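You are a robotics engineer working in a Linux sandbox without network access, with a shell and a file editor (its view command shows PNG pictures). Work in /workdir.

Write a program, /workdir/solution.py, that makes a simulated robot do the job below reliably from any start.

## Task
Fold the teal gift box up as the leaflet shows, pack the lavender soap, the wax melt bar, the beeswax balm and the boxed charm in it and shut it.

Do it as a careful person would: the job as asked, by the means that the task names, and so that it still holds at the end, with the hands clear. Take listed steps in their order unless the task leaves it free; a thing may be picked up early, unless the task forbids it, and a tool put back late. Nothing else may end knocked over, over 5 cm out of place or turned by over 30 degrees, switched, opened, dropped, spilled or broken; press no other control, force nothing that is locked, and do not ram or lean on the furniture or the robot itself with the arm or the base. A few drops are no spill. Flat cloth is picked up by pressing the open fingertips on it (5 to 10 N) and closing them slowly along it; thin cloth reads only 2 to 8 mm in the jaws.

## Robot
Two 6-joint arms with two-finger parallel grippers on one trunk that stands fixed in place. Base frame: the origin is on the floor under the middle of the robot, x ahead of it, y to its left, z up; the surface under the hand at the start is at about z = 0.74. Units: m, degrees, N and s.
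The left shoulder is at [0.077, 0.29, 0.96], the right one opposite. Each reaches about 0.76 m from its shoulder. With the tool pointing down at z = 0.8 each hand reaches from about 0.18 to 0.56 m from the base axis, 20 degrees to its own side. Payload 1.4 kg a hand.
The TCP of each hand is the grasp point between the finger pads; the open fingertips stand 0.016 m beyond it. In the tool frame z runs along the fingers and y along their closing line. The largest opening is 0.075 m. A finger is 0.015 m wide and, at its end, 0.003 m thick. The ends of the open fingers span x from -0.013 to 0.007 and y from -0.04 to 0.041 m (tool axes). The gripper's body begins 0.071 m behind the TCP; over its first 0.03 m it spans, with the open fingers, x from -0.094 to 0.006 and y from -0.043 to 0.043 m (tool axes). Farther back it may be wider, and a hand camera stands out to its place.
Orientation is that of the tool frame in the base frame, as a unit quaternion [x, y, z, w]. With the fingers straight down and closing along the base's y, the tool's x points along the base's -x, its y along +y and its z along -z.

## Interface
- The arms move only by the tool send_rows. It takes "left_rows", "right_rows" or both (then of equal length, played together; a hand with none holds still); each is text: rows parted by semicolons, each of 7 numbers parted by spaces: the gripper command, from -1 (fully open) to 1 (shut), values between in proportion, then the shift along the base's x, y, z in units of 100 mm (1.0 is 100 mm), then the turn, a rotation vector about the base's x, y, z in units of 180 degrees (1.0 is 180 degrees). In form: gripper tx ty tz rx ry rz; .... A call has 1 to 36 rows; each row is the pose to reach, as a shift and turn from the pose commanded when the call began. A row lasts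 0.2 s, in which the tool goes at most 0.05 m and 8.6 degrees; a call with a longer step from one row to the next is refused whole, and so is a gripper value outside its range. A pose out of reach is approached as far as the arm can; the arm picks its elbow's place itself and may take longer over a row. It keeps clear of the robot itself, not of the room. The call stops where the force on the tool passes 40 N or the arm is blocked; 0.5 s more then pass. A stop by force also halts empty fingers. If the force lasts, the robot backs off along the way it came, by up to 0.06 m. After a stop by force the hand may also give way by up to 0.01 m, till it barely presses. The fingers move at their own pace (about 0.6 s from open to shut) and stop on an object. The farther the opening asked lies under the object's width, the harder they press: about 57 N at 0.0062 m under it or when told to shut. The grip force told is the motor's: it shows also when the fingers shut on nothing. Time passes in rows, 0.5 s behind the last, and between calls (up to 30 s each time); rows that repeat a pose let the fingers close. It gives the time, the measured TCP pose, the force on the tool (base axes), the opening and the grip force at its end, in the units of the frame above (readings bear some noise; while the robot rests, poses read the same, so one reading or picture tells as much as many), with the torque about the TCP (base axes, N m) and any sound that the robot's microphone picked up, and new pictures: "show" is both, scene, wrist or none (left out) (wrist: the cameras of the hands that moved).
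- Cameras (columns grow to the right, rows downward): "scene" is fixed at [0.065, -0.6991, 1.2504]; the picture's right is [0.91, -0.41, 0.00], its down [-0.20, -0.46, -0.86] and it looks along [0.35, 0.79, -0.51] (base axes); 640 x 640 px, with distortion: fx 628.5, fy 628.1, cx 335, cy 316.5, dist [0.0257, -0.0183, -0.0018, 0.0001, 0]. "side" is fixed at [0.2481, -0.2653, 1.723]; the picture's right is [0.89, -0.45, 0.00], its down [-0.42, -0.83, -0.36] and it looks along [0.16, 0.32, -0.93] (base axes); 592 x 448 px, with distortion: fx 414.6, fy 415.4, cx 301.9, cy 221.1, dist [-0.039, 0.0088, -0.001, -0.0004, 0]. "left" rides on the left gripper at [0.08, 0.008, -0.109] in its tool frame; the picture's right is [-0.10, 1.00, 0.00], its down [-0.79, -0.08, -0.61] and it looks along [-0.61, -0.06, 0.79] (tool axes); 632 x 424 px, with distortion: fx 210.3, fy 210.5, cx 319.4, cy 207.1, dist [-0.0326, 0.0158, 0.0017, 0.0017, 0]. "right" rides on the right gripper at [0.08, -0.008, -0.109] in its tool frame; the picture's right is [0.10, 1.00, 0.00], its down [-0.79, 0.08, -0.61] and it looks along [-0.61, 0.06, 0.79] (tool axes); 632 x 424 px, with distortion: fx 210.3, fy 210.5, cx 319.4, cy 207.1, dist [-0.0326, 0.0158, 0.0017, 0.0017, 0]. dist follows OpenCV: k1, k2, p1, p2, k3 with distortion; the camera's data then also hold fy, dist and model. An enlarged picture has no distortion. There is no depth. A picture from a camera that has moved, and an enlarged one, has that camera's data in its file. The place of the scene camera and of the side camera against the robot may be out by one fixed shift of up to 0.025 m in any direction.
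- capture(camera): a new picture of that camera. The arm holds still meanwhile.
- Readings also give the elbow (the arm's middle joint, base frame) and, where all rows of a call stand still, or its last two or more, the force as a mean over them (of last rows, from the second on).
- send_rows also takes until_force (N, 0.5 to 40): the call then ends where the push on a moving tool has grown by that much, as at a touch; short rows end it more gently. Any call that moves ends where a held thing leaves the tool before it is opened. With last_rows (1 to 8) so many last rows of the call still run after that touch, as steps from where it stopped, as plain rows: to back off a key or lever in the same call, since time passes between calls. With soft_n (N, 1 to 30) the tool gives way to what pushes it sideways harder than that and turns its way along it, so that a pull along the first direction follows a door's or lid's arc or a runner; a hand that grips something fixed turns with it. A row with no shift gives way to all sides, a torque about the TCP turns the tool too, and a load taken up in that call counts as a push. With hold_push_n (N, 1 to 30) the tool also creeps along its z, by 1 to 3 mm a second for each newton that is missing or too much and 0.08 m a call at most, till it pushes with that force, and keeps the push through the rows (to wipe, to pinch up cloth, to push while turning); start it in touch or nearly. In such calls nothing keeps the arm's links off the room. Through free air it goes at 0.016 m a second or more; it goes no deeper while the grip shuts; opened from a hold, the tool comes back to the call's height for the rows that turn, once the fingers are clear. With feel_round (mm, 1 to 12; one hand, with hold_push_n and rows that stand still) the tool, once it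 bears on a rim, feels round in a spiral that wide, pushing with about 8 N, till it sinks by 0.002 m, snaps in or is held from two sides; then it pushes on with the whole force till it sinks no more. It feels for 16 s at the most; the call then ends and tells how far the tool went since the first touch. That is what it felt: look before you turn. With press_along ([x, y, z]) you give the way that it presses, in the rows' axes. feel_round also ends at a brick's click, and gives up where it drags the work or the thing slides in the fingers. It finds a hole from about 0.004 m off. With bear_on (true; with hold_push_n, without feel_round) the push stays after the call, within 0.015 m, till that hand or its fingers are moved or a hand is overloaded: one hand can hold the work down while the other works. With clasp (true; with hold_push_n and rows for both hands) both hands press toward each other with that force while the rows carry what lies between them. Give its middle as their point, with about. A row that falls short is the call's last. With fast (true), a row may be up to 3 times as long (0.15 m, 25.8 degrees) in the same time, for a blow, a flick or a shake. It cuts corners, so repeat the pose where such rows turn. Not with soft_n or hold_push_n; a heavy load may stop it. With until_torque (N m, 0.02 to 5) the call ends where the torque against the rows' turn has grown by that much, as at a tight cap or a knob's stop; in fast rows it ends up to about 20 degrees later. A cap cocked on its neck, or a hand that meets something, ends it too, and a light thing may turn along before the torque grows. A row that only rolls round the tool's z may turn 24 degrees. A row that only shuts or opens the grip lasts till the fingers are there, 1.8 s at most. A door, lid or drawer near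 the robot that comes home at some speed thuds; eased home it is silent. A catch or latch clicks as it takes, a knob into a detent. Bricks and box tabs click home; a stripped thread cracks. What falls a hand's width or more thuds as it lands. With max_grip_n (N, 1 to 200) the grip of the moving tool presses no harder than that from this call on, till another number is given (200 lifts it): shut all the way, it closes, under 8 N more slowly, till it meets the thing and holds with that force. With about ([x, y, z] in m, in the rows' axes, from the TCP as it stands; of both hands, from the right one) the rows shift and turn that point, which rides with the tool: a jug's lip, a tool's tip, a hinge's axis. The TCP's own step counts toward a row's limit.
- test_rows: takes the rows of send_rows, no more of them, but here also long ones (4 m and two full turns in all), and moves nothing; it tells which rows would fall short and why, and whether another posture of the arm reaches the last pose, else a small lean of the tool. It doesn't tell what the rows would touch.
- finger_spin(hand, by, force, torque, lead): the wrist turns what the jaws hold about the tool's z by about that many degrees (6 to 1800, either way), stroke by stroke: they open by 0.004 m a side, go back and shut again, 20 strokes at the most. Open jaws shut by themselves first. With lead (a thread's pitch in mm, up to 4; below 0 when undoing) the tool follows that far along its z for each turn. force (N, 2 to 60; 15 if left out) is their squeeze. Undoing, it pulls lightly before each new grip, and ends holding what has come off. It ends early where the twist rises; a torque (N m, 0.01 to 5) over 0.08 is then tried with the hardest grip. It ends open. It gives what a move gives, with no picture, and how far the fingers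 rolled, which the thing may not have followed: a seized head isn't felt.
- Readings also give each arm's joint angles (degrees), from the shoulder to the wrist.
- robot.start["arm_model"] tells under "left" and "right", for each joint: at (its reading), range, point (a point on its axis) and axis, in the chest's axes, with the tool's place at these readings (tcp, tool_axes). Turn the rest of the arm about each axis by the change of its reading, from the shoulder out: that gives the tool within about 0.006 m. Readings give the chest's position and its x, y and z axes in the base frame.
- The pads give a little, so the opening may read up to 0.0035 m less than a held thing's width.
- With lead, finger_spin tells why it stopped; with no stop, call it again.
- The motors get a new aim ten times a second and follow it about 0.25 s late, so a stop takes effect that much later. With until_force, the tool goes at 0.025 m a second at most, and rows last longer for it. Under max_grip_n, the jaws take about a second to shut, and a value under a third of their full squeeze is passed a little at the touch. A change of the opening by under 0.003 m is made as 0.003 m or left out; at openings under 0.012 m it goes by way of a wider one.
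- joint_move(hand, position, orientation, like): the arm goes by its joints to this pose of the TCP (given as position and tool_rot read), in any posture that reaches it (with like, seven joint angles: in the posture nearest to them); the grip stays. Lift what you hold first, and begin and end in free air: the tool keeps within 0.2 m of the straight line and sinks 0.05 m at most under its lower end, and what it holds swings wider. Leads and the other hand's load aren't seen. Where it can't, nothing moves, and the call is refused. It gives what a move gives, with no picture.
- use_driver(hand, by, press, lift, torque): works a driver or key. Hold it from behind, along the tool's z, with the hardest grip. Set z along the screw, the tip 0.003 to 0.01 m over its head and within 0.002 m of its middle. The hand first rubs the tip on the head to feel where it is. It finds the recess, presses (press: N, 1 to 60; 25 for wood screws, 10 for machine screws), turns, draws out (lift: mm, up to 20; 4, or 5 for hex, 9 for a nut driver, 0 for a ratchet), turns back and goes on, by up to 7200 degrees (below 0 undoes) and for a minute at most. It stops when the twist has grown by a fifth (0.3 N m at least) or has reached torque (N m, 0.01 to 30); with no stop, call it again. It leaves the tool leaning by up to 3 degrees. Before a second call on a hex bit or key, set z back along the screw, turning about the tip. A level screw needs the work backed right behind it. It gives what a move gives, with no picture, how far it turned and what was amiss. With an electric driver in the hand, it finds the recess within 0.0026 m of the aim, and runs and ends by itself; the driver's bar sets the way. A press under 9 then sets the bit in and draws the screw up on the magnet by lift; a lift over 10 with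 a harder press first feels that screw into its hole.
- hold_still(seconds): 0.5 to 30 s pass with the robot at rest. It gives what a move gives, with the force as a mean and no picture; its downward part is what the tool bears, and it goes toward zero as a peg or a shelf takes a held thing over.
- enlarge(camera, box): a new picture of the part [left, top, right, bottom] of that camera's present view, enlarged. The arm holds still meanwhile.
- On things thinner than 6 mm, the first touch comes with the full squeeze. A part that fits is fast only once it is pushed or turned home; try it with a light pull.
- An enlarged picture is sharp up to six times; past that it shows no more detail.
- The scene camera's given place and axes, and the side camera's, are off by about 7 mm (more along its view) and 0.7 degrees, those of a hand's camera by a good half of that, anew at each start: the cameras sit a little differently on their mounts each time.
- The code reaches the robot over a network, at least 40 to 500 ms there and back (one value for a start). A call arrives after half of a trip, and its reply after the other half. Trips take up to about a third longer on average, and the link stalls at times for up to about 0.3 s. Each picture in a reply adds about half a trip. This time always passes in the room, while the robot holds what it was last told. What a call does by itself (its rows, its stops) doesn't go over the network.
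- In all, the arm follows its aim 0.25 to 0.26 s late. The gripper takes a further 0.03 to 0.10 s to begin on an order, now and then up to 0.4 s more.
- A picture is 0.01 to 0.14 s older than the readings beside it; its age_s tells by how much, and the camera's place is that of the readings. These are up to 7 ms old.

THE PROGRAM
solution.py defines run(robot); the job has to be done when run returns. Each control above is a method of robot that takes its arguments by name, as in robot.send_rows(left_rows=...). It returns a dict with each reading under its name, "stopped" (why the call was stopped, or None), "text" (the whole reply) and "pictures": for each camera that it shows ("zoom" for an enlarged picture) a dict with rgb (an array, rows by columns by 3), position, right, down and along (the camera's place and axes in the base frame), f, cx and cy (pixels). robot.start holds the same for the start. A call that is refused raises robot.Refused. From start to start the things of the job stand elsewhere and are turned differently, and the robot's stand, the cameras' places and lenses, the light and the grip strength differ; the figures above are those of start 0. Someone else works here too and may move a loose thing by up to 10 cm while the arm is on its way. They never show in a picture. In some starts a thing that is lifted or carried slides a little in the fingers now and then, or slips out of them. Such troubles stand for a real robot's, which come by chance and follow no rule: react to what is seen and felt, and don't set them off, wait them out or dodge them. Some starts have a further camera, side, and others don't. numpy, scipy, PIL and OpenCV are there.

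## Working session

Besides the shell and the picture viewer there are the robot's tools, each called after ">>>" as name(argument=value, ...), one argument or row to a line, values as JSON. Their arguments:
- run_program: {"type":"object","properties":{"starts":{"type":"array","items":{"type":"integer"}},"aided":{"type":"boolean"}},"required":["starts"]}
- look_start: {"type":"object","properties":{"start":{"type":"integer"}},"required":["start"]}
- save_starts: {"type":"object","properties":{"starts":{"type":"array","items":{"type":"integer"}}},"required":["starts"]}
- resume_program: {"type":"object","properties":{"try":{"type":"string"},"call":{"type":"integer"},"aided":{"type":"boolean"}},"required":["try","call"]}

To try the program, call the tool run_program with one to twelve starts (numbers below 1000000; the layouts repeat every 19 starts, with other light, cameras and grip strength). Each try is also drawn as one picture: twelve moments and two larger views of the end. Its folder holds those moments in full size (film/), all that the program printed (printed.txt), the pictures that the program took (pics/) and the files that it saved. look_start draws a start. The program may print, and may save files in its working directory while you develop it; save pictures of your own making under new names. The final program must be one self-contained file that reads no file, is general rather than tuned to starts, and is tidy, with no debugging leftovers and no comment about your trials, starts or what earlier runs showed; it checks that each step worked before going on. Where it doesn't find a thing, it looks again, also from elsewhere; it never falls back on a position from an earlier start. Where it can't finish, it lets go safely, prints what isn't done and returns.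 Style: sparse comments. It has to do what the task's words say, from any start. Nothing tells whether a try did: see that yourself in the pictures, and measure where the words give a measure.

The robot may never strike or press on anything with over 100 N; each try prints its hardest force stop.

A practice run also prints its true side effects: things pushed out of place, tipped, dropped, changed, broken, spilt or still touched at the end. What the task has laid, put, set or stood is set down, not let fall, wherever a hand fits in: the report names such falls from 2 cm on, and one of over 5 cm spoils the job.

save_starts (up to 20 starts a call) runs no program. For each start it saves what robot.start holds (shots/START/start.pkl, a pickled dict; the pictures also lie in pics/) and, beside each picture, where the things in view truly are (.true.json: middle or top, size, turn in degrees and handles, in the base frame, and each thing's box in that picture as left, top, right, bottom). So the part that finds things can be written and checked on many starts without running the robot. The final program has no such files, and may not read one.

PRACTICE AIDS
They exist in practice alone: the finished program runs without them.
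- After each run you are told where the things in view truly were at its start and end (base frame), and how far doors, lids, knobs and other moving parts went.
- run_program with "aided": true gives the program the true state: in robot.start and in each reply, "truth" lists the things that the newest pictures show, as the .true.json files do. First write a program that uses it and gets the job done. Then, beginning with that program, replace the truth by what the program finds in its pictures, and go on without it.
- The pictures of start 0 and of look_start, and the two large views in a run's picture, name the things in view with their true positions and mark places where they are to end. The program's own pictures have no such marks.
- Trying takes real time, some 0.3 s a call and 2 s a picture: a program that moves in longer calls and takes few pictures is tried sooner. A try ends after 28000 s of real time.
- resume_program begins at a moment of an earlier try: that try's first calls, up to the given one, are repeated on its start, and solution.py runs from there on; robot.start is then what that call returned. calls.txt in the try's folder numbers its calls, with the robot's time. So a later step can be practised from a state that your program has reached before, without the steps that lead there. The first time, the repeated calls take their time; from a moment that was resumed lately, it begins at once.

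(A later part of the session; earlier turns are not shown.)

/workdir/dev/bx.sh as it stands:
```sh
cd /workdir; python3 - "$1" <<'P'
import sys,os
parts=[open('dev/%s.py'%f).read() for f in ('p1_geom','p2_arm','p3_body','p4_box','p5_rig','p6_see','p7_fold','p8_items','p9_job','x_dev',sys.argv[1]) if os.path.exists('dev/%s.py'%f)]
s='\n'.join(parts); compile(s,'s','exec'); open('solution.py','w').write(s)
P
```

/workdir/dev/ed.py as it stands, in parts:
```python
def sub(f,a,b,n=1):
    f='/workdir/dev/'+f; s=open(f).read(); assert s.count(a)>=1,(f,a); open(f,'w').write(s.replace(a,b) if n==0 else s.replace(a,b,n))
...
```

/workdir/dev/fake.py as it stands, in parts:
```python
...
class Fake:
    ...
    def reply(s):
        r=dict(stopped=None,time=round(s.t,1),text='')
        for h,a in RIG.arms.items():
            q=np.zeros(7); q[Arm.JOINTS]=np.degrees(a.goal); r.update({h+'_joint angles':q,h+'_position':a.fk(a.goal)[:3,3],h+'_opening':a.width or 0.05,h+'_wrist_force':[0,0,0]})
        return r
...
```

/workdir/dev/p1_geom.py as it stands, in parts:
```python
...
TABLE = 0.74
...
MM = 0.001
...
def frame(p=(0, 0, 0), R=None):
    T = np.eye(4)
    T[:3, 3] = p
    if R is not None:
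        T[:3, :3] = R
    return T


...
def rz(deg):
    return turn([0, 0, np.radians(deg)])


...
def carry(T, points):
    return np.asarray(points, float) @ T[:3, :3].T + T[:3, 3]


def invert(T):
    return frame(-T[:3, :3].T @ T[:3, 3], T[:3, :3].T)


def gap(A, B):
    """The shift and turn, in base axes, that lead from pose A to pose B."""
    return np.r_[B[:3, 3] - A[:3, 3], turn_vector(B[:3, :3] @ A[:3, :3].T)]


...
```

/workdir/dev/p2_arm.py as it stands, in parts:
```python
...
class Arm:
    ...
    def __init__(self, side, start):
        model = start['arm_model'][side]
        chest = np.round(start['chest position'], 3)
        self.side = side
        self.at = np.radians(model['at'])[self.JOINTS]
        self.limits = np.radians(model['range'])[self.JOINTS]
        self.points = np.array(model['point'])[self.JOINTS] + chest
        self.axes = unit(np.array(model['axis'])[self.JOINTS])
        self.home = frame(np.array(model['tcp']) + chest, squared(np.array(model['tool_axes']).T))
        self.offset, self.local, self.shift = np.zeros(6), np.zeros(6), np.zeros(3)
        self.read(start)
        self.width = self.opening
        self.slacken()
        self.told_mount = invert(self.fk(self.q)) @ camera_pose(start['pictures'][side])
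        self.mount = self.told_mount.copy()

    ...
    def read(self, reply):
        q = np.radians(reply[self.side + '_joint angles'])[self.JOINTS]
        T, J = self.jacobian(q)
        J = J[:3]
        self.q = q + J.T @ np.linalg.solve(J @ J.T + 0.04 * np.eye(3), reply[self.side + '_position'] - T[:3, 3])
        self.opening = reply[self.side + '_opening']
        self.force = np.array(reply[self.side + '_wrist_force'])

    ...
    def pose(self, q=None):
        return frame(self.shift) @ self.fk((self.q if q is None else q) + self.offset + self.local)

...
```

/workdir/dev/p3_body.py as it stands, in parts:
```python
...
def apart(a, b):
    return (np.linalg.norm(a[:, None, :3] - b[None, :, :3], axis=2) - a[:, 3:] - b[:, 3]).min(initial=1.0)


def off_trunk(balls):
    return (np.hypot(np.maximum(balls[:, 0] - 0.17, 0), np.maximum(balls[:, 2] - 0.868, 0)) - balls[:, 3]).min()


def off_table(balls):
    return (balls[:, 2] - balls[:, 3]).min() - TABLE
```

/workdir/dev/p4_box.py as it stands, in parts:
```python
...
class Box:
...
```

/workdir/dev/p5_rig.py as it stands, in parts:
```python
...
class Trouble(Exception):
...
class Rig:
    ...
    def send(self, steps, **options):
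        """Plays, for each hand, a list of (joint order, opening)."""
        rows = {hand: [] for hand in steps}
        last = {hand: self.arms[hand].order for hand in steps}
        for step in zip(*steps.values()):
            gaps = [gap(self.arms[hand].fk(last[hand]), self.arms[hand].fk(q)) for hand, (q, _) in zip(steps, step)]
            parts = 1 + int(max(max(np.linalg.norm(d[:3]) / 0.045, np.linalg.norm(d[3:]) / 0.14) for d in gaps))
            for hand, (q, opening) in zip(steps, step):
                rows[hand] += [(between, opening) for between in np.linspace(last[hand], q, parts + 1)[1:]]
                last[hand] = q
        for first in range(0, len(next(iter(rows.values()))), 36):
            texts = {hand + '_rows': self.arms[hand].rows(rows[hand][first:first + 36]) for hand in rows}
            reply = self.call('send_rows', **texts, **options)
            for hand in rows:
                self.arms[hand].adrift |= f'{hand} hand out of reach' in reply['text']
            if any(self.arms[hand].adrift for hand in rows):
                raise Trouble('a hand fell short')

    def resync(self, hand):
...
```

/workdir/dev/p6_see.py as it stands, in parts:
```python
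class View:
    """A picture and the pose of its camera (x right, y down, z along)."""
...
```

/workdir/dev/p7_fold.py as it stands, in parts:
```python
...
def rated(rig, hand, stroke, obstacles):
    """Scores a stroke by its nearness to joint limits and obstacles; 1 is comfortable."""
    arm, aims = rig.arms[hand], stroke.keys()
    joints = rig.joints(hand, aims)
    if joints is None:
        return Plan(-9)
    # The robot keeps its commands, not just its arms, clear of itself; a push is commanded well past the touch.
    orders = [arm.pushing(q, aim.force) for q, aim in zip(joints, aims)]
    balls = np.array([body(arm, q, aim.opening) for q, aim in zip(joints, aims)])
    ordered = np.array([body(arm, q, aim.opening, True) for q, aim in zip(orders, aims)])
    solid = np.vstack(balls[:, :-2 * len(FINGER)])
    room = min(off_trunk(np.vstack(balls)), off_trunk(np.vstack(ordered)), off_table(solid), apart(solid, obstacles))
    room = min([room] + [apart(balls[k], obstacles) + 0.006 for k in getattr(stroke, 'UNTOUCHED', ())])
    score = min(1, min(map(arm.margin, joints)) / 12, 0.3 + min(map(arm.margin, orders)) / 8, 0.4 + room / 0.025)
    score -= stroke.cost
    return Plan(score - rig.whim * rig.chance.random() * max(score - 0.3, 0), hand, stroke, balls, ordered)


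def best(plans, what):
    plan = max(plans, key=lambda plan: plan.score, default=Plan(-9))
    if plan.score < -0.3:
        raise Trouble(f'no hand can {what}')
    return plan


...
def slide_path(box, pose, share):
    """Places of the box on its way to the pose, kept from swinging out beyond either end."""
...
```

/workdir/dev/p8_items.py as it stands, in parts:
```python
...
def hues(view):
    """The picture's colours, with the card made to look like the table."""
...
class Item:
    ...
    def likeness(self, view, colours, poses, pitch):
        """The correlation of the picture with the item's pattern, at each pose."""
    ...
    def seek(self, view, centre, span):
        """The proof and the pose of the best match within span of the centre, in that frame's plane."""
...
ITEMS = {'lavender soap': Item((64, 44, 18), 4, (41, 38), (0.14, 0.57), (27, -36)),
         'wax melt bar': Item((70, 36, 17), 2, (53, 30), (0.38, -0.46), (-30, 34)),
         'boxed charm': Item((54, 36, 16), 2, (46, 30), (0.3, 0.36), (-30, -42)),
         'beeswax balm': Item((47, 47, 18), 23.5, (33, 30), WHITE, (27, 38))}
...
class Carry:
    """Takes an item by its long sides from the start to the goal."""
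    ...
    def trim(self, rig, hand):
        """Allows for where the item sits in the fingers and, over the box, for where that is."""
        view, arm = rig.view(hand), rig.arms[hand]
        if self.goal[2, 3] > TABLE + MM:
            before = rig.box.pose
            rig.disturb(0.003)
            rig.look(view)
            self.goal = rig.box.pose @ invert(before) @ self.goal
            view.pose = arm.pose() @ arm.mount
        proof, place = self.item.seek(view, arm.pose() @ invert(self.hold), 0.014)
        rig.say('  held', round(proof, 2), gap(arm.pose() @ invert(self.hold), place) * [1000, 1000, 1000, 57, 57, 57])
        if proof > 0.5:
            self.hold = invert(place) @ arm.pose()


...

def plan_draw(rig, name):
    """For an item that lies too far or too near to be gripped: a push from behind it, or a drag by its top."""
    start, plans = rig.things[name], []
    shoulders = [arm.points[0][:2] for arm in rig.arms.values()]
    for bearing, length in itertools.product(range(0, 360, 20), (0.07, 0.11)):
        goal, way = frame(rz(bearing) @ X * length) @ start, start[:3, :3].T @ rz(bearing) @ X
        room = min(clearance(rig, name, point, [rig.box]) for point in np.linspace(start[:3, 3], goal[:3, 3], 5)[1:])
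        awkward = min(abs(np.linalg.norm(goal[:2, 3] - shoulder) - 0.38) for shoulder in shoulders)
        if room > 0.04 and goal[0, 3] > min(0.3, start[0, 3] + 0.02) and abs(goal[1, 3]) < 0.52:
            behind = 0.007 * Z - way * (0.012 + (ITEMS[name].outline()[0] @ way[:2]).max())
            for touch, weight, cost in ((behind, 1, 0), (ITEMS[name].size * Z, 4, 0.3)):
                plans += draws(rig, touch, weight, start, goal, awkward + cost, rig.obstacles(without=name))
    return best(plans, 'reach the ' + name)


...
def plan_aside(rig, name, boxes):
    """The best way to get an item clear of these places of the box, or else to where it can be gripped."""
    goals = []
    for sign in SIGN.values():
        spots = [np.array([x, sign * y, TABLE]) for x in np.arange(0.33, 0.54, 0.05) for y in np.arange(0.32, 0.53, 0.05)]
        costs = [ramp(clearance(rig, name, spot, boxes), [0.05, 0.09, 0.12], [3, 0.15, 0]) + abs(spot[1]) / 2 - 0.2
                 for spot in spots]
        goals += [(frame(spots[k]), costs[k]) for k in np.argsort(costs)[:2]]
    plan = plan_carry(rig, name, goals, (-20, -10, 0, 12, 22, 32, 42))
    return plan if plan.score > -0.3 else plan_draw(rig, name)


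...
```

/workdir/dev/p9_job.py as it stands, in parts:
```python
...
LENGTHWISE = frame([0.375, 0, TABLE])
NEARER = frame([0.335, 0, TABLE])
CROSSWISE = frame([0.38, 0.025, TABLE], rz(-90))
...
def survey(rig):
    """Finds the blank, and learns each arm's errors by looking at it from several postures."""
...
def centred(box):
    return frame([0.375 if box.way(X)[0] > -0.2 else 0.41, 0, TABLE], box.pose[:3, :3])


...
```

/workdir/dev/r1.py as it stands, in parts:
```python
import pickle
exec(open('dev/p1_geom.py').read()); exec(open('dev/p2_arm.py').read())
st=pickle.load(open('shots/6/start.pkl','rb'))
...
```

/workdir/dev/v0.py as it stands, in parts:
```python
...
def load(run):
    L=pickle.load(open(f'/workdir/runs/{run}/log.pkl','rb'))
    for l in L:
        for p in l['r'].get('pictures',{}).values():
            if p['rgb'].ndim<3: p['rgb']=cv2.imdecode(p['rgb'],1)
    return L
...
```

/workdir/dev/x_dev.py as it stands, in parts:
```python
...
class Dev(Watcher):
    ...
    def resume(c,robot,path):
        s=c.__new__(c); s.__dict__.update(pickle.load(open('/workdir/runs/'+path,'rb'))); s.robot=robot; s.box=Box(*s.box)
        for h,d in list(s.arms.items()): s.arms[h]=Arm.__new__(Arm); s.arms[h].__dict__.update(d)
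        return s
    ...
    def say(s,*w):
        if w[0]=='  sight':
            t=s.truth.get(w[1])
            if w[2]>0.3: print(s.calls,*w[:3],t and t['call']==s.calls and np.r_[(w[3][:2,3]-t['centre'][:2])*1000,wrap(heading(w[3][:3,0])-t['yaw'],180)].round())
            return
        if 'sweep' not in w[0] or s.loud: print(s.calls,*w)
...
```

View /tmp/m.png

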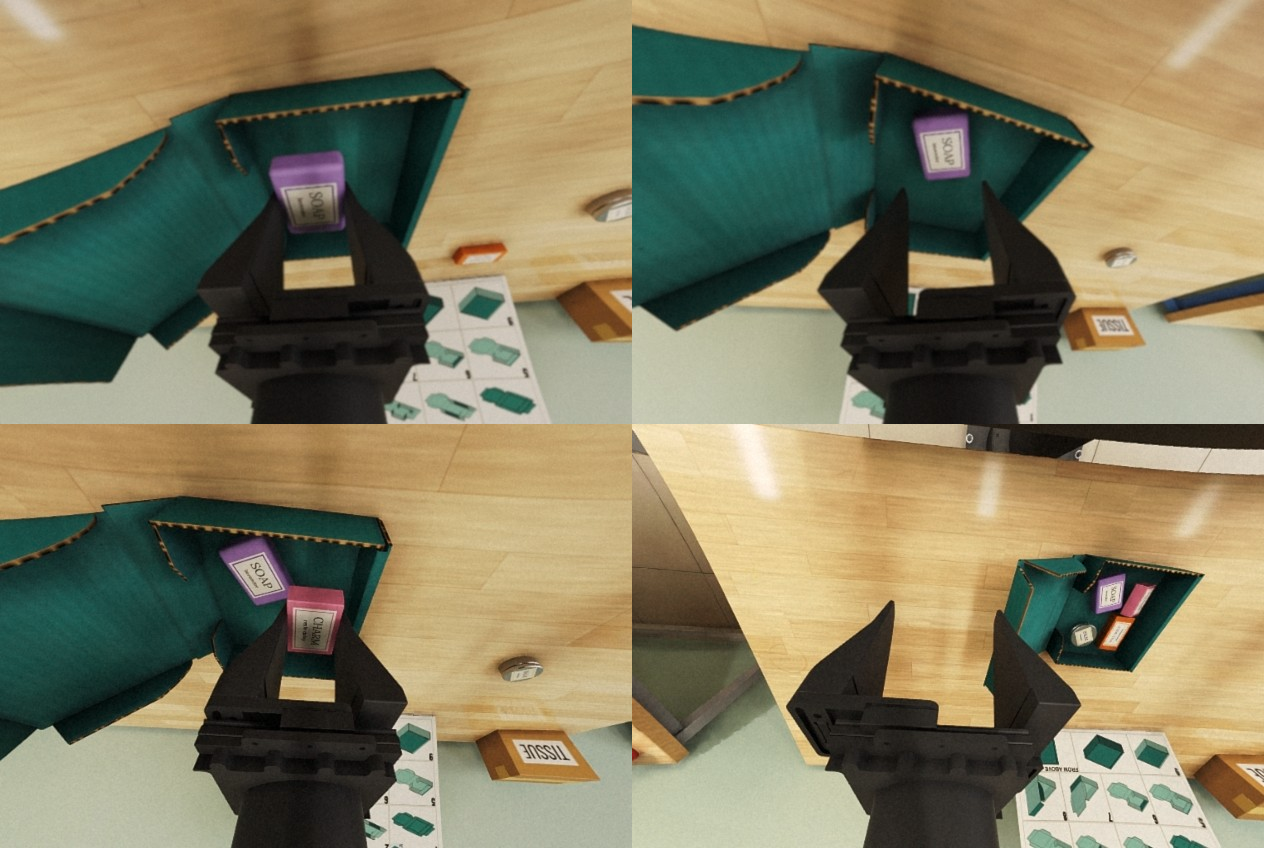

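```bash
cd /workdir/dev; cat ed.py; mkdir -p bak5; cp p*.py bak5/; python3 - <<'E'
exec(open('ed.py').read())
sub('p7_fold.py',"""    room = min(off_trunk(np.vstack(balls)), off_trunk(np.vstack(ordered)), off_table(solid), apart(solid, obstacles))
""","""    room = min(off_trunk(np.vstack(balls)), off_table(solid), apart(solid, obstacles))
""")
sub('p7_fold.py',"""    score = min(1, min(map(arm.margin, joints)) / 12, 0.3 + min(map(arm.margin, orders)) / 8, 0.4 + room / 0.025)
    score -= stroke.cost
""","""    score = min(1, min(map(arm.margin, joints)) / 12, 0.3 + min(map(arm.margin, orders)) / 8, 0.4 + room / 0.025,
                off_trunk(np.vstack(ordered)) / 0.007 - 0.8)
    score -= stroke.cost + 0.4 * sum(np.abs(np.array(joints) - q).max(1).min() < 0.25 for q in arm.balked)
""")
sub('p2_arm.py',"""        self.offset, self.local, self.shift = np.zeros(6), np.zeros(6), np.zeros(3)
""","""        self.offset, self.local, self.shift = np.zeros(6), np.zeros(6), np.zeros(3)
        self.balked = []
""")
sub('p5_rig.py',"""            for hand in rows:
                self.arms[hand].adrift |= f'{hand} hand out of reach' in reply['text']
            if any(self.arms[hand].adrift for hand in rows):
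                raise Trouble('a hand fell short')
""","""            short = [self.arms[hand] for hand in rows if f'{hand} hand out of reach' in reply['text']]
            for arm in short:
                arm.adrift = True
                arm.balked.append(arm.order)
            if short:
                raise Trouble('a hand fell short')
""")
sub('p8_items.py',"""        proof, place = self.item.seek(view, arm.pose() @ invert(self.hold), 0.014)
        rig.say('  held', round(proof, 2), gap(arm.pose() @ invert(self.hold), place) * [1000, 1000, 1000, 57, 57, 57])
        if proof > 0.5:
            self.hold = invert(place) @ arm.pose()
""","""        slides = np.array([frame(MM * along * X) for along in range(-16, 17)])
        scores = self.item.likeness(view, hues(view), arm.pose() @ invert(self.hold) @ slides, 0.002)
        rig.say('  held', round(scores.max(), 2), scores.argmax() - 16)
        if scores.max() > 0.4:
            self.hold = invert(slides[scores.argmax()]) @ self.hold
""")
E
sed -i "s/s.arms\[h\]=Arm.__new__(Arm); s.arms\[h\].__dict__.update(d)/s.arms[h]=Arm.__new__(Arm); s.arms[h].balked=[]; s.arms[h].__dict__.update(d)/" x_dev.py; sh bx.sh e16; cat fake.py | head -40; cat v0.py
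```

```text
def sub(f,a,b,n=1):
    f='/workdir/dev/'+f; s=open(f).read(); assert s.count(a)>=1,(f,a); open(f,'w').write(s.replace(a,b) if n==0 else s.replace(a,b,n))
def cut(f,a,b,new):
    "replace from the start of a up to (not including) b; b None = end"
    f='/workdir/dev/'+f; s=open(f).read(); i=s.index(a); j=len(s) if b is None else s.index(b,i+1); open(f,'w').write(s[:i]+new+s[j:])
# kinematic stand-in for the robot: checks that a program runs through
import pickle,sys,json,glob,os
import numpy as np
os.chdir('/tmp')
exec(compile(open('/workdir/solution.py').read(),'/workdir/solution.py','exec'))
class Fake:
    t=0
    def reply(s):
        r=dict(stopped=None,time=round(s.t,1),text='')
        for h,a in RIG.arms.items():
            q=np.zeros(7); q[Arm.JOINTS]=np.degrees(a.goal); r.update({h+'_joint angles':q,h+'_position':a.fk(a.goal)[:3,3],h+'_opening':a.width or 0.05,h+'_wrist_force':[0,0,0]})
        return r
    def send_rows(s,**kw):
        for k,v in kw.items():
            if k.endswith('_rows'):
                a=np.array([r.split() for r in v.split(';')],float); d=np.diff(np.vstack([np.zeros(7),a]),axis=0); assert len(a)<=36 and np.linalg.norm(d[:,1:4],axis=1).max()<0.5
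        s.t+=0.2*len(a)+0.7; return s.reply()
    def joint_move(s,**kw): return s.reply()
    def hold_still(s,seconds): s.t+=seconds; return s.reply()
Dev.find_box=lambda g:setattr(g,'box',g.true_box())
Dev.trim_cameras=lambda g:0
study=lambda g,f:0
_tw=take_wall
Fake.Refused=KeyError
def look(g,view,unsure=None):
    return 1
Dev.look=look; Dev.view=lambda g,h:type('V',(),{})(); Dev.note=lambda *a,**k:0; Dev.save=Dev.checkpoint=lambda *a:0
Item.seek=lambda s,v,c,span:(0,c); Carry.holds=lambda s,a:True
def sight(rig,name,view,span):
    t=rig.truth[name]
    if name not in rig.things: rig.things[name]=frame([*t['centre'][:2],TABLE],rz(t['yaw']))
    return True
take_wall=lambda g,h,haul,squeeze=0:(g.travel(h,haul.aim(g.box,0.03,0.05)),g.move({h:[haul.aim(g.box)]}))
click_home=lambda g,h,r:g.move({h:[r.clamp(0.03,0.07)]})
_say=Dev.say
Dev.say=lambda g,*w: w[0].startswith(('  ','haul','surv','plunge','squeez')) or _say(g,*w)
for k in sys.argv[2:]:
    st=pickle.load(open(f'/workdir/shots/{k}/start.pkl','rb')); T={}
    for f in glob.glob(f'/workdir/shots/{k}/pics/*.true.json'):
        for t in json.load(open(f))['things']: T[t['name']]=t
exec(open('/workdir/solution.py').read())
import glob
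def draw(view,box,z=1.5):
    im=cv2.resize(view.rgb.astype('u1'),None,fx=z,fy=z); m=expected_marks(view,box)
    if len(m.owner):
        o,f=responses(view,m,2)
        for p,s,r in zip(m.pixel,m.stripe,f.max(1)): cv2.circle(im,tuple(int(v) for v in (p+.5)*z),1,((255,255,0) if s else (255,255,255)) if r>0.3 else (255,0,0),-1)
    return im
def sheet(ims,cols,out='/tmp/m.png'):
    h=max(i.shape[0] for i in ims); w=max(i.shape[1] for i in ims); S=np.zeros((h*((len(ims)+cols-1)//cols),w*cols,3),'u1')
    for k,i in enumerate(ims): S[k//cols*h:k//cols*h+i.shape[0],k%cols*w:k%cols*w+i.shape[1]]=i
    cv2.imwrite(out,S[...,::-1])
def wrist_views(run,ck):
    g=Dev.resume(None,ck); L=pickle.load(open(f'/workdir/runs/{run}/log.pkl','rb')); op={h:0 for h in SIDES}
    for k,l in enumerate(L):
        for h in SIDES: op[h]=l['r'].get(h+'_opening',op[h])
        for h,pic in l['r'].get('pictures',{}).items():
            if h in SIDES and l['name']=='capture':
                for m in L[k:k+2]: g.take(m['r'])
                bl=np.vstack([body(g.arms[s],l['q'][s],op[s]) for s in SIDES]); pose=l['pose'][h]@l['mount'][h]
                bl=bl[np.linalg.norm(bl[:,:3]-pose[:3,3],axis=1)>bl[:,3]+0.03]
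                yield l['call'],h,View(pic,pose,bl),g.true_box(),l
            else: g.take(l['r'])
def load(run):
    L=pickle.load(open(f'/workdir/runs/{run}/log.pkl','rb'))
    for l in L:
        for p in l['r'].get('pictures',{}).values():
            if p['rgb'].ndim<3: p['rgb']=cv2.imdecode(p['rgb'],1)
    return L
def replay(run):
    L={l['call']:l for l in load(run)}
    for k in pickle.load(open(f'/workdir/runs/{run}/looks.pkl','rb')):
        g=Watcher.__new__(Watcher); g.arms={}; g.clutter={}
        for h,d in k['arms'].items(): g.arms[h]=Arm.__new__(Arm); g.arms[h].__dict__.update(d)
        g.box=Box(*k['box']); g.covariance=k['cov']; r=L[k['call']]['r']; g.call=lambda *a,r=r,**kw:r
        yield k,g,r
def exact_box(T,call):
    P=[];Q=[]; b=T['teal gift box']; ang={n:t['now'] for n,t in T.items() if 'now' in t}
    return Box(frame([*b['centre'][:2],TABLE],rz(b['yaw']+90)),ang)
```

```bash
cd /workdir/dev; cat p6_see.py
```

```text
class View:
    """A picture and the pose of its camera (x right, y down, z along)."""

    def __init__(self, picture, pose, blockers=(), arm=None):
        self.pose, self.arm, self.q = pose, arm, arm and arm.q
        self.focal = np.array([picture['f'], picture.get('fy', picture['f'])])
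        self.centre = np.array([picture['cx'], picture['cy']])
        self.dist = picture.get('dist', np.zeros(5))
        self.rgb = np.float32(picture['rgb'])
        self.blockers = np.reshape(blockers, (-1, 4))
        red, green, _ = cv2.split(self.rgb)
        self.teal = (green - red) / (green + red + 16)
        card, light = cv2.GaussianBlur(self.teal, (0, 0), 1) > 0.16, self.rgb.max(-1) > 70
        self.dark = cv2.dilate(cv2.erode(np.float32(~card & ~light), np.ones((7, 7))), np.ones((13, 13)))
        # 1 for card, -1 for anything else that is light, 0 for the dark of the arms.
        self.verdicts = cv2.GaussianBlur(np.float32(np.where(card, 1, -1.0 * light)), (0, 0), 2)

    def project(self, points):
        local = carry(invert(self.pose), points)
        xy = local[..., :2] / np.maximum(local[..., 2:], 1e-3)
        r2 = np.minimum((xy ** 2).sum(-1, keepdims=True), 6)
        k1, k2, p1, p2 = self.dist[:4]
        return self.centre + self.focal * (xy * (1 + k1 * r2 + k2 * r2 ** 2 + 2 * xy @ [[p2], [p1]]) + r2 * [p2, p1])

    def sample(self, image, pixels, extend=True):
        border = cv2.BORDER_REPLICATE if extend else cv2.BORDER_CONSTANT
        return cv2.remap(image, np.float32(pixels), None, cv2.INTER_LINEAR, borderMode=border)

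    def shows(self, points):
        """Whether these points lie in the picture, with no arm before them."""
        pixels = self.project(points)
        seen = ((pixels > 3) & (pixels < np.array(self.teal.shape[::-1]) - 4)).all(-1)
        seen &= self.sample(self.dark, pixels[None])[0] < 0.5
        rays, balls = points - self.pose[:3, 3], self.blockers[:, :3] - self.pose[:3, 3]
        along = np.clip(unit(rays) @ balls.T, 0, np.linalg.norm(rays, axis=-1, keepdims=True))
        miss = (balls ** 2).sum(1) - 2 * along * (unit(rays) @ balls.T) + along ** 2
        return seen & (miss > self.blockers[:, 3] ** 2).all(-1)


def panel_edges():
    """Points along all outlines: panel number, place, outward direction, and whether the card is cut there."""
    found = []
    for number, panel in enumerate(PANELS.values()):
        for hole, corners in enumerate(panel.contours):
            sense = np.sign(cv2.contourArea(np.float32(corners[:, :2]), True)) * (-1 if hole else 1)
            for a, b in zip(corners, np.roll(corners, -1, 0)):
                out, count = np.cross(unit(b - a), Z) * sense, int(np.linalg.norm(b - a) / 0.0045)
                found += [[number, *(a + (b - a) * (k + 0.5) / count), *out] for k in range(count)]
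    found = np.array(found)
    beyond = found[:, 1:4] + 0.001 * found[:, 4:]
    return found[:, 0].astype(int), found[:, 1:4], found[:, 4:], ~np.any([p.covers(beyond) for p in PANELS.values()], 0)


OWNER, EDGE, OUTWARD, CUT = panel_edges()
NAMES = list(PANELS)


def hinges_of(name):
    return [] if name == 'base' else [name] + hinges_of(PANELS[name].parent)


MOVES = np.array([[hinge in hinges_of(name) for hinge in NAMES] for name in NAMES])


def card_depth(frames, eye, points):
    """How far along each ray, as a share of the way to its point, the nearest card lies."""
    nearest = np.full(len(points), np.inf)
    for name, panel in PANELS.items():
        back = invert(frames[name])
        start, rays = carry(back, eye), (points - eye) @ back[:3, :3].T
        share = (CARD / 2 - start[2]) / (rays[:, 2] + 1e-12)
        hit = (share > 0) & panel.covers(start + share[:, None] * rays)
        nearest[hit] = np.minimum(nearest[hit], share[hit])
    return nearest


Marks = namedtuple('Marks', 'owner point across pixel normal stripe cut')


def expected_marks(view, box):
    """Edges that the view should show: steps from teal to other things, and pale cut edges between teal faces."""
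    frames, eye = box.frames(), view.pose[:3, 3]
    poses = np.array([frames[name] for name in NAMES])[OWNER]
    points = np.einsum('nij,nj->ni', poses[:, :3, :3], EDGE) + poses[:, :3, 3]
    planes = np.array([invert(frames[name])[2] for name in NAMES]) - [0, 0, 0, CARD / 2]
    edge_on = planes[np.abs(planes @ [*eye, 1]) < 0.016]
    keep = np.flatnonzero(view.shows(points) & (np.abs(points @ edge_on[:, :3].T + edge_on[:, 3]) > 0.003).all(1))
    points, faces = points[keep], poses[keep, :3, 2]
    outward = np.einsum('nij,nj->ni', poses[keep, :3, :3], OUTWARD[keep])
    rays = points - eye
    across = unit(np.cross(rays, np.cross(faces, outward)))
    across *= np.sign((across * outward).sum(1, keepdims=True))
    near_face = -CARD / 2 * np.sign((faces * rays).sum(1)) * (faces * across).sum(1)
    pixel = view.project(points)
    normal = (view.project(points + MM * across) - pixel) / MM
    along = unit(view.project(points + MM * np.cross(faces, outward)) - pixel)
    normal -= along * (normal * along).sum(1, keepdims=True)
    scale = np.linalg.norm(normal, axis=1) + 1e-9
    probes = [points + across * offset[:, None] for offset in
              (0 * scale, np.abs(near_face) + 2.5 / scale, np.abs(near_face) + 4.5 / scale, near_face - 2.5 / scale)]
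    here, outside, further, inside = card_depth(frames, eye, np.vstack(probes)).reshape(4, -1)
    hidden = 1 - 0.006 / np.linalg.norm(rays, axis=1)
    width = -2 * near_face * scale
    stripe = np.isfinite(outside)
    good = (np.minimum(here, outside) > hidden) & np.isfinite(inside) \
        & np.where(stripe, CUT[keep] & (width > 1.6), np.isinf(further))
    points += across * np.where(stripe | ~CUT[keep], 0, near_face)[:, None]
    marks = OWNER[keep], points, across / scale[:, None], view.project(points), unit(normal), stripe * width, CUT[keep]
    return Marks(*(field[good] for field in marks))


def responses(view, marks, reach):
    """How well each mark fits at each half-pixel offset along its normal."""
    pad = 8
    offsets = np.arange(-2 * (reach + pad), 2 * (reach + pad) + 1) / 2
    lines = marks.pixel[:, None] + offsets[:, None] * marks.normal[:, None]
    along = marks.normal[:, None, ::-1] * [1, -1]
    teal = np.mean([view.sample(view.teal, lines + k * along) for k in (-1.5, 0, 1.5)], 0)
    teal = np.clip(teal / max(0.08, 0.6 * np.percentile(teal, 80)), 0, 1)
    columns = np.arange(2 * pad, len(offsets) - 2 * pad)
    span = np.minimum(np.round(marks.stripe + 3), 2 * pad).astype(int)[:, None]
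    before, after = (np.take_along_axis(teal, columns + k * span, 1) for k in (-1, 1))
    middle = (teal[:, columns - 1] + teal[:, columns] + teal[:, columns + 1]) / 3
    step = (before + teal[:, columns - 1] - after - teal[:, columns + 1]) / 2
    return offsets[columns], np.where(marks.stripe[:, None] > 0, np.minimum(before, after) - middle, step)


def support(view, marks):
    """For each mark, from 0 to 1, how far the picture bears it out."""
    return np.clip(responses(view, marks, 2)[1].max(1) / 0.5, 0, 1) if len(marks.owner) else np.zeros(0)


def outline_merit(view, box):
    """The teal within the box's silhouette, less all else within it."""
    frames, mask = box.frames(), np.zeros(view.teal.shape, np.uint8)
    for name, panel in PANELS.items():
        rim = carry(frames[name], panel.rim)
        rim = rim[(rim - view.pose[:3, 3]) @ view.pose[:3, 2] > 0.01]
        if len(rim) > 2:
            cv2.fillPoly(mask, [np.int32(8 * np.clip(view.project(rim), -3000, 3000))], 1, shift=3)
    return view.verdicts[mask > 0].sum() / 30


def merit(view, box):
    marks = expected_marks(view, box)
    return outline_merit(view, box) + (support(view, marks) - 0.45)[marks.stripe > 0].sum()


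def likeliest(views, box, folds, measure=merit):
    """The box with the combination of these folds' angles that best explains the views."""
    def score(angles):
        change = sum(abs(angle - box.angles[name]) for name, angle in angles.items())
        return sum(measure(view, box.bent(angles)) for view in views) - 0.05 * change

    return box.bent(max((dict(zip(folds, angles)) for angles in itertools.product(*folds.values())), key=score))


ARM_SPREAD = np.r_[np.radians([0.8, 0.8, 0.8, 3, 3, 3]), 0.004, 0.004, 0.004]
POSTURE_SPREAD = np.radians([0.1, 0.1, 0.12, 0.3, 0.3, 0.3])
PLACE, KEPT, ANGLES, POSTURE = slice(0, 3), slice(0, 21), slice(21, 36), slice(36, 42)
ARM_ERRORS = {'left': slice(3, 12), 'right': slice(12, 21)}


class Fit:
    """One step of a Kalman filter over the box's place and the arms' errors, with the folds' angles fitted alongside."""

    def __init__(self, view, box, covariance, unsure):
        self.view, self.arm, self.prior = copy.copy(view), view.arm, box
        firm = LOCKED if box.locked() else ()
        self.loose = {name: 8 if name in unsure else 4 for name in NAMES
                      if name in unsure or box.angles[name] and name not in firm}
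        spread = np.radians([self.loose.get(name, 0.7) for name in NAMES])
        self.covariance = np.diag(np.r_[np.zeros(KEPT.stop), spread, POSTURE_SPREAD] ** 2)
        self.covariance[KEPT, KEPT] = covariance
        self.state = np.zeros(POSTURE.stop)
        self.update()
        self.improve((32, 24, 16, 10, 6, 4), unsure)
        for name, angles in unsure.items():
            angle = likeliest([self.view], self.box, {name: angles}).angles[name]
            self.prior = self.prior.bent({name: angle})
            self.state[ANGLES.start + NAMES.index(name)] = 0
            self.update()
        self.improve((6, 4, 3, 3))

    def update(self):
        arm, state = self.arm, self.state
        errors = state[ARM_ERRORS[arm.side]]
        tool, self.jacobian = arm.jacobian(self.view.q + arm.offset + errors[:6] + state[POSTURE])
        self.tool = frame(arm.shift + errors[6:]) @ tool
        self.view.pose = self.tool @ arm.mount
        changes = dict(zip(NAMES, np.degrees(state[ANGLES])))
        self.box = Box(nudged(self.prior.pose, np.r_[state[:2], 0, 0, 0, state[2]]),
                       {name: angle + changes[name] * (name in self.loose) for name, angle in self.prior.angles.items()})

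    def slopes(self, marks):
        """Pixels by which each mark moves with each part of the state."""
        frames = self.box.frames()
        creases = np.array([carry(frames[name], panel.crease) for name, panel in PANELS.items()])
        axes = np.array([frames[name][:3, :3] @ panel.axis for name, panel in PANELS.items()])
        pull = marks.across / (marks.across ** 2).sum(1, keepdims=True)
        joints = -np.c_[pull, np.cross(marks.point - self.tool[:3, 3], pull)] @ self.jacobian
        J = np.zeros((len(pull), POSTURE.stop))
        J[:, PLACE] = np.c_[pull[:, :2], np.cross(marks.point - self.box.pose[:3, 3], pull)[:, 2]]
        J[:, ANGLES] = MOVES[marks.owner] * (np.cross(marks.point[:, None] - creases, pull[:, None]) * axes).sum(2)
        J[:, ARM_ERRORS[self.arm.side]] = np.c_[joints, -pull]
        J[:, POSTURE] = joints
        return J

    def improve(self, reaches, ignored=()):
        heeded = ~MOVES[:, [name in ignored for name in NAMES]].any(1)
        precision = self.precision = np.linalg.inv(self.covariance)
        for reach in reaches:
            marks = expected_marks(self.view, self.box)
            if not len(marks.owner):
                return
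            offsets, fits = responses(self.view, marks, reach)
            peak = (fits * np.exp(-(offsets / reach) ** 2)).argmax(1)
            near = np.maximum(fits - 0.15, 0) ** 2 * (np.abs(offsets - offsets[peak, None]) <= 1.5) + 1e-9
            miss = near @ offsets / near.sum(1)
            weight = (fits[np.arange(len(peak)), peak] > 0.3) * np.where(marks.cut, 1, 0.25) / (0.5 + reach / 3) ** 2
            weight *= heeded[marks.owner]
            J, step = self.slopes(marks), np.zeros(POSTURE.stop)
            for _ in range(5):
                w = weight / (1 + ((miss - J @ step) / (reach / 4)) ** 2)
                self.precision = J.T @ (J * w[:, None]) + precision
                step = np.linalg.solve(self.precision, J.T @ (w * miss) - precision @ self.state)
            self.state += step
            self.update()

    def trusted(self):
        found = support(self.view, expected_marks(self.view, self.box))
        return found.sum() > 30 and found.mean() > 0.68


def locate(views, box, span, swing):
    """Searches for the place at which the box's outline best matches the teal in the views."""
    frames, back = box.frames(), invert(box.pose)
    poses = np.array([frames[name] for name in NAMES])[OWNER[::4]]
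    inner, outer = (np.einsum('nij,nj->ni', poses[:, :3, :3], EDGE[::4] + k * OUTWARD[::4]) + poses[:, :3, 3]
                    for k in (-0.01, 0.014))
    probes = []
    for view in views:
        beyond = outer[np.isinf(card_depth(frames, view.pose[:3, 3], outer))]
        votes = np.r_[np.full(len(inner), len(beyond) / len(inner)), -np.ones(len(beyond))]
        probes.append((view, carry(back, np.vstack([inner, beyond])), votes))
    pose = box.pose
    for reach, step, sweep, angle_step in ((span, 0.016, swing, 8), (0.016, 0.004, 8, 2)):
        steps = np.arange(-reach, reach + MM, step)
        shifts = np.array([(x, y, 0) for x in steps for y in steps])
        found = []
        for angle in np.arange(-sweep, sweep + 1, angle_step):
            turned = frame(pose[:3, 3], rz(angle) @ pose[:3, :3])
            scores = sum(view.sample(view.verdicts, view.project(carry(turned, points) + shifts[:, None]), False) @ votes
                         for view, points, votes in probes)
            found.append((scores.max(), frame(shifts[scores.argmax()]) @ turned))
        pose = max(found, key=lambda entry: entry[0])[1]
    return Box(pose, box.angles)


def apex(view, point):
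    """The pixel of the dark fingertip that is expected at this point."""
    pixel, r = view.project(point), int(view.focal[0] * 0.11)
    corner, up = np.maximum(pixel.astype(int) - r, 0), unit(view.project(point + MM * X) - pixel)
    rgb = cv2.GaussianBlur(view.rgb, (0, 0), 0.8)[corner[1]:int(pixel[1] + 1.5 * r), corner[0]:int(pixel[0] + r)]
    patch = rgb.max(-1) + np.maximum(rgb[..., 1] - rgb[..., 0], 0)
    dark, light = np.percentile(patch[-r // 3:], 5), np.percentile(patch[:r // 3], 20)
    _, labels, stats, _ = cv2.connectedComponentsWithStats(np.uint8(patch < dark + 0.45 * (light - dark)))
    if light < dark + 25 or len(stats) < 2:
        raise Trouble('the fingertips are not seen')
    spots = np.argwhere(labels == 1 + stats[1:, 4].argmax())[:, ::-1] + corner
    heights = spots @ up
    top = spots[heights > heights.max() - view.focal[0] * 0.004].mean(0)
    return top + up * (heights.max() + 0.3 - top @ up)


def trimmed_mount(view, opening):
    """The pose of a hand's camera, in tool axes, that explains where the fingertips appear."""
    tips = np.array([[0.0055, finger * (opening / 2 + 0.003), 0.016] for finger in (-1, 1)])
    seen = np.array([apex(view, tip) for tip in tips])
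    fit = least_squares(lambda shift: (view.project(tips - MM * shift) - seen).ravel(), np.zeros(3))
    if np.linalg.norm(fit.x) > 28 or np.abs(fit.fun).max() > view.focal[0] * 0.012:
        raise Trouble('the fingertips are not where they should be')
    return frame(MM * fit.x) @ view.pose


class Watcher(Rig):
    """A rig that follows the box with its hand cameras."""

    def __init__(self, robot):
        super().__init__(robot)
        self.covariance = np.diag(np.r_[0.03, 0.03, 0.15, ARM_SPREAD, ARM_SPREAD] ** 2)
        # The shift makes up for what the joint offsets do to the fingertips in the middle of the table.
        for hand, arm in self.arms.items():
            mixing, part = np.eye(9), ARM_ERRORS[hand]
            middle = self.joints(hand, [tool_at(frame([0.38, 0.1 * SIGN[hand], 0.8], DOWN))])[0]
            mixing[6:, :6] = -arm.jacobian(middle)[1][:3]
            self.covariance[part, part] = mixing @ self.covariance[part, part] @ mixing.T

    def view(self, hand):
        picture, arm = self.call('capture', camera=hand)['pictures'][hand], self.arms[hand]
        arm.read_camera(picture)
        pose = arm.pose() @ arm.mount
        balls = np.vstack([body(each, each.q, each.opening) for each in self.arms.values()])
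        return View(picture, pose, balls[np.linalg.norm(balls[:, :3] - pose[:3, 3], axis=1) > balls[:, 3] + 0.03], arm)

    def disturb(self, distance):
        self.covariance[PLACE, PLACE] += np.diag([distance, distance, 6 * distance]) ** 2

    def fit_afresh(self, view, box, unsure):
        covariance = self.covariance.copy()
        covariance[PLACE, PLACE] += np.diag([0.03, 0.03, 0.15]) ** 2
        return Fit(view, box, covariance, unsure)

    def look(self, view, unsure=None):
        """Updates the box from this view, if it shows it; unsure gives the angles to be tried for some folds."""
        fit = Fit(view, self.box, self.covariance, unsure or {})
        if not fit.trusted():
            fit = self.fit_afresh(view, locate([view], self.box, 0.12, 32), unsure or {})
        return self.accept(fit) if fit.trusted() else None

    def find_box(self):
        views, angles = [self.view(hand) for hand in SIDES], self.box and self.box.angles
        guesses = [locate(views, Box(frame([0.42, 0, TABLE], rz(yaw)), angles), 0.2, 48) for yaw in range(0, 360, 90)]
        pairs = [[self.fit_afresh(view, guess, {}) for view in views] for guess in guesses]
        fits = [fit for fit in max(pairs, key=lambda pair: sum(merit(fit.view, fit.box) for fit in pair)) if fit.trusted()]
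        if not fits:
            raise Trouble('the box is not seen')
        self.accept(max(fits, key=lambda fit: merit(fit.view, fit.box)))

    def accept(self, fit):
        self.box, self.covariance = fit.box, np.linalg.inv(fit.precision)[KEPT, KEPT]
        for hand, arm in self.arms.items():
            errors = fit.state[ARM_ERRORS[hand]]
            arm.offset, arm.shift = arm.offset + errors[:6], arm.shift + errors[6:]
        fit.arm.local = fit.state[POSTURE]
        return fit

    def trim_cameras(self):
        """Finds each camera's place on its hand from the fingertips, seen against changing ground."""
        pictures = {hand: [] for hand in SIDES}
        for shift in (0.02, 0.02, -0.04):
            self.move({hand: [tool_at(frame(shift * (X + SIGN[hand] * Y)) @ arm.aim().pose)]
                       for hand, arm in self.arms.items()}, hold=2)
            for hand in SIDES:
                pictures[hand].append(self.call('enlarge', camera=hand, box=[225, 145, 415, 272])['pictures']['zoom'])
        for hand, arm in self.arms.items():
            brightest = pictures[hand][0] | {'rgb': np.max([picture['rgb'] for picture in pictures[hand]], 0)}
            arm.mount = trimmed_mount(View(brightest, arm.told_mount), arm.opening)
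```

```bash
cd /workdir/dev; cat > /tmp/t2.py <<'E'
exec(open('/workdir/dev/v0.py').read())
import time
for run in ('076_start30','076_start32'):
  g=Dev.resume(None,run+'/survey.pkl'); g.box=Box(frame([0.46,0,TABLE]))
  print(run,[ (a.shift*1000).round() for a in g.arms.values()])
  for name,yaw in (('beeswax balm',0),('wax melt bar',0),('wax melt bar',90)):
    print(name,yaw)
    for x in (0.2,0.22,0.24,0.26,0.28):
        row=[]
        for y in (-0.42,-0.33,-0.25,0.18,0.3):
            g.things={name:frame([x,y,TABLE],rz(yaw))}
            try: p=plan_aside(g,name,[g.box]); row.append('%s%5.2f'%(type(p.stroke).__name__[0],p.score))
            except Trouble: row.append('  --  ')
        print(x,*row,flush=True)
E
timeout 560 python3 /tmp/t2.py
```

```text
076_start30 [array([-9.,  3.,  5.]), array([-3.,  4., -1.])]
beeswax balm 0
0.2 C-0.14 C 0.10 C 0.35 C 0.50 C 0.41
0.22 C 0.63 C 0.63 C 0.63 C 0.63 C 0.63
0.24 C 0.77 C 0.77 C 0.77 C 0.77 C 0.77
0.26 C 0.90 C 0.90 C 0.90 C 0.90 C 0.90
0.28 C 0.94 C 0.94 C 0.94 C 0.94 C 0.94
wax melt bar 0
0.2 C-0.26 C-0.02 C 0.23 C 0.50 C 0.36
0.22 C-0.02 C 0.19 C 0.41 C 0.55 C 0.55
0.24 C 0.77 C 0.77 C 0.77 C 0.77 C 0.77
0.26 C 0.77 C 0.77 C 0.77 C 0.77 C 0.77
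0.28 C 0.86 C 0.86 C 0.86 C 0.86 C 0.86
wax melt bar 90
0.2 D 0.54 D 0.54 D 0.55 D 0.55 D 0.53
0.22 D 0.85 D 0.80 D 0.80 D 0.84 D 0.81
0.24 C 0.78 C 0.78 C 0.78 C 0.78 C 0.78
0.26 C 0.88 C 0.88 C 0.88 C 0.88 C 0.88
0.28 C 0.88 C 0.88 C 0.88 C 0.88 C 0.88
076_start32 [array([ 6., -1., -0.]), array([ 5., -6.,  3.])]
beeswax balm 0
0.2 C-0.15 D 0.52 D 0.55 C-0.17 D 0.49
0.22 C 0.42 C 0.18 C 0.03 C 0.26 C 0.13
0.24 C 0.77 C 0.77 C 0.77 C 0.77 C 0.75
0.26 C 0.90 C 0.90 C 0.90 C 0.90 C 0.90
0.28 C 0.94 C 0.94 C 0.94 C 0.94 C 0.94
wax melt bar 0
0.2 C-0.23 D 0.50 D 0.55 D 0.55 D 0.49
0.22 C-0.15 D 0.79 D 0.80 D 0.84 D 0.78
0.24 C 0.77 C 0.77 C 0.77 C 0.77 C 0.70
0.26 C 0.77 C 0.77 C 0.77 C 0.77 C 0.77
0.28 C 0.86 C 0.86 C 0.86 C 0.86 C 0.86
wax melt bar 90
0.2 D 0.54 D 0.50 D 0.55 D 0.55 D 0.49
0.22 D 0.85 D 0.80 D 0.80 D 0.84 D 0.81
0.24 C 0.40 C 0.52 C 0.59 C 0.60 C 0.78
0.26 C 0.88 C 0.88 C 0.88 C 0.88 C 0.88
0.28 C 0.88 C 0.88 C 0.88 C 0.88 C 0.88
```

```bash
cd /workdir/dev; python3 - <<'E'
exec(open('ed.py').read())
sub('p8_items.py','def plan_draw(rig, name):','def item_draws(rig, name):')
sub('p8_items.py',"    return best(plans, 'reach the ' + name)\n","    return plans\n")
sub('p8_items.py',"    return plan if plan.score > -0.3 else plan_draw(rig, name)\n","    return plan if plan.score > 0.2 else best([plan, *item_draws(rig, name)], 'reach the ' + name)\n")
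E
sh bx.sh e16; cat > /tmp/t2.py <<'E'
exec(open('/workdir/dev/v0.py').read())
import re
g=Dev.resume(None,'076_start30/survey.pkl')
P=lambda x,y,a=0:frame([x,y,TABLE],rz(a))
g.things={'beeswax balm':P(.232,-.244),'boxed charm':P(.4,-.397,-47),'lavender soap':P(.323,.362),'wax melt bar':P(.478,.315)}
places = g.box.pose, centred(g.box), LENGTHWISE, NEARER, CROSSWISE
boxes = [box for start, goal in zip(places, places[1:]) for box in slide_path(Box(start), goal, 1)]
p=plan_aside(g,'beeswax balm',boxes); print(type(p.stroke).__name__,p.score,p.stroke.goal[:3,3],off_trunk(np.vstack(p.ordered)))
# in-hand match
for run in ('076_start34','076_start26','076_start28','076_start33','076_start25'):
    L={l['call']:l for l in load(run)}; txt=open(f'/workdir/runs/{run}/out.txt').read().splitlines(); out=[]
    for line in txt:
        if ' shift ' in line: name=next(n for n in ITEMS if n in line)
        m=re.match(r'(\d+)   held (\S+) \[\s*(\S+)',line)
        if m:
            l=L[int(m[1])]; h,pic=next(iter(l['r']['pictures'].items())); it=ITEMS[name]
            view=View(pic,l['pose'][h]@l['mount'][h]); pitch=np.degrees(np.arcsin(l['pose'][h][2,0]))
            c=Carry(it,P(0,0),P(0,0),0,0); best_=None
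            for pt in (-20,-10,0,12,20,22,32,42):
                cc=Carry(it,P(0,0),P(0,0),pt,0); T=l['pose'][h]@invert(cc.hold)
                if best_ is None or T[2,2]>best_[2,2]: best_=T
            slides = np.array([frame(MM * along * X) for along in range(-16, 17)])
            sc=it.likeness(view,hues(view),best_@slides,0.002)
            t=next((t for t in l['r'].get('truth',[]) if t['name']==name),None)
            tr=t and (carry(invert(best_),t['centre'])*1000-[0,0,it.size[2]*500]).round()
            print(run[-7:],m[1],name[-5:],'old',m[2],m[3],'new %.2f'%sc.max(),sc.argmax()-16,'true',tr,t and t.get('tilt'))
E
timeout 560 python3 /tmp/t2.py
```

```text
Draw 0.8712965164739803 [ 0.34 -0.21  0.74] 0.015241217905608166
start34 46 charm old 0.72 4. new 0.69 4 true [ 0. -0.  3.] 1
start34 63  balm old 0.49 0.01 new 0.59 -1 true [  2. -10.   3.] 1
start34 437  soap old 0.52 -2.37 new 0.75 2 true [ 1. -3. -0.] 1
start34 462 t bar old 0.77 2.5 new 0.75 3 true [ 2. -6.  1.] 0
start34 480 charm old 0.47 8.04 new 0.44 9 true [ 5. -4.  3.] 1
start34 498  balm old 0.31 -0.39 new 0.43 0 true [ 6. -5. -2.] 2
start26 50 t bar old 0.79 4.5 new 0.77 4 true [ 3. -1.  0.] 1
start26 66 charm old 0.74 4. new 0.70 4 true [ 3.  1. -3.] 4
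start26 123  balm old 0.47 6.5 new 0.57 6 true [6. 9. 1.] 1
start26 550  soap old 0.81 1.36 new 0.80 2 true [3. 5. 0.] 1
start26 567 t bar old 0.77 6.5 new 0.76 6 true [4. 4. 2.] 2
start26 584 charm old 0.49 3.5 new 0.46 3 true [3. 5. 1.] 1
start26 602  balm old 0.2 -0.35 new 0.28 -6 true [5. 4. 2.] 2
start28 46 charm old 0.79 -1. new 0.75 -1 true [-1.  4.  1.] 1
start28 63  balm old 0.58 4.5 new 0.70 4 true [4. 5. 0.] 1
start28 484  soap old 0.0 3.7 new 0.74 4 true [ 8.  0. -2.] 2
start28 501 t bar old 0.81 1.5 new 0.79 1 true [ 1. -2.  0.] 1
start28 519 charm old 0.48 6.01 new 0.44 6 true [ 5. -4. -0.] 2
start28 536  balm old 0.21 -1.44 new 0.30 -5 true [ 3. -4.  0.] 2
start33 47  soap old 0.82 7. new 0.81 7 true [2. 1. 4.] 1
start33 64 t bar old 0.79 5. new 0.78 5 true [3. 1. 2.] 0
start33 81 charm old 0.72 4. new 0.73 4 true [ 3. 10.  2.] 1
start33 489  soap old 0.8 4.5 new 0.79 5 true [3. 5. 2.] 1
start33 506 t bar old 0.78 7.48 new 0.76 8 true [4. 4. 2.] 1
start33 524 charm old 0.62 1.5 new 0.58 1 true [ 1.  5. -2.] 2
start33 541  balm old 0.23 -2.84 new 0.32 -1 true [5. 6. 2.] 1
start25 46  soap old 0.8 10.86 new 0.76 11 true [ 6. -7.  4.] 0
start25 63 t bar old 0.83 5.5 new 0.80 5 true [ 1. -6.  2.] 0
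start25 80 charm old 0.66 5. new 0.64 5 true [3. 4. 3.] 1
start25 97  balm old 0.59 4.5 new 0.70 3 true [4. 1. 3.] 1
start25 461  soap old 0.0 6.1 new 0.76 7 true [ 3. -1.  1.] 1
start25 478 t bar old 0.81 7. new 0.80 7 true [ 2. -2.  1.] 1
start25 496 charm old 0.47 8.01 new 0.45 8 true [ 4. -3.  0.] 2
start25 513  balm old 0.29 -2.74 new 0.38 -1 true [ 0. -1. -1.] 1
```

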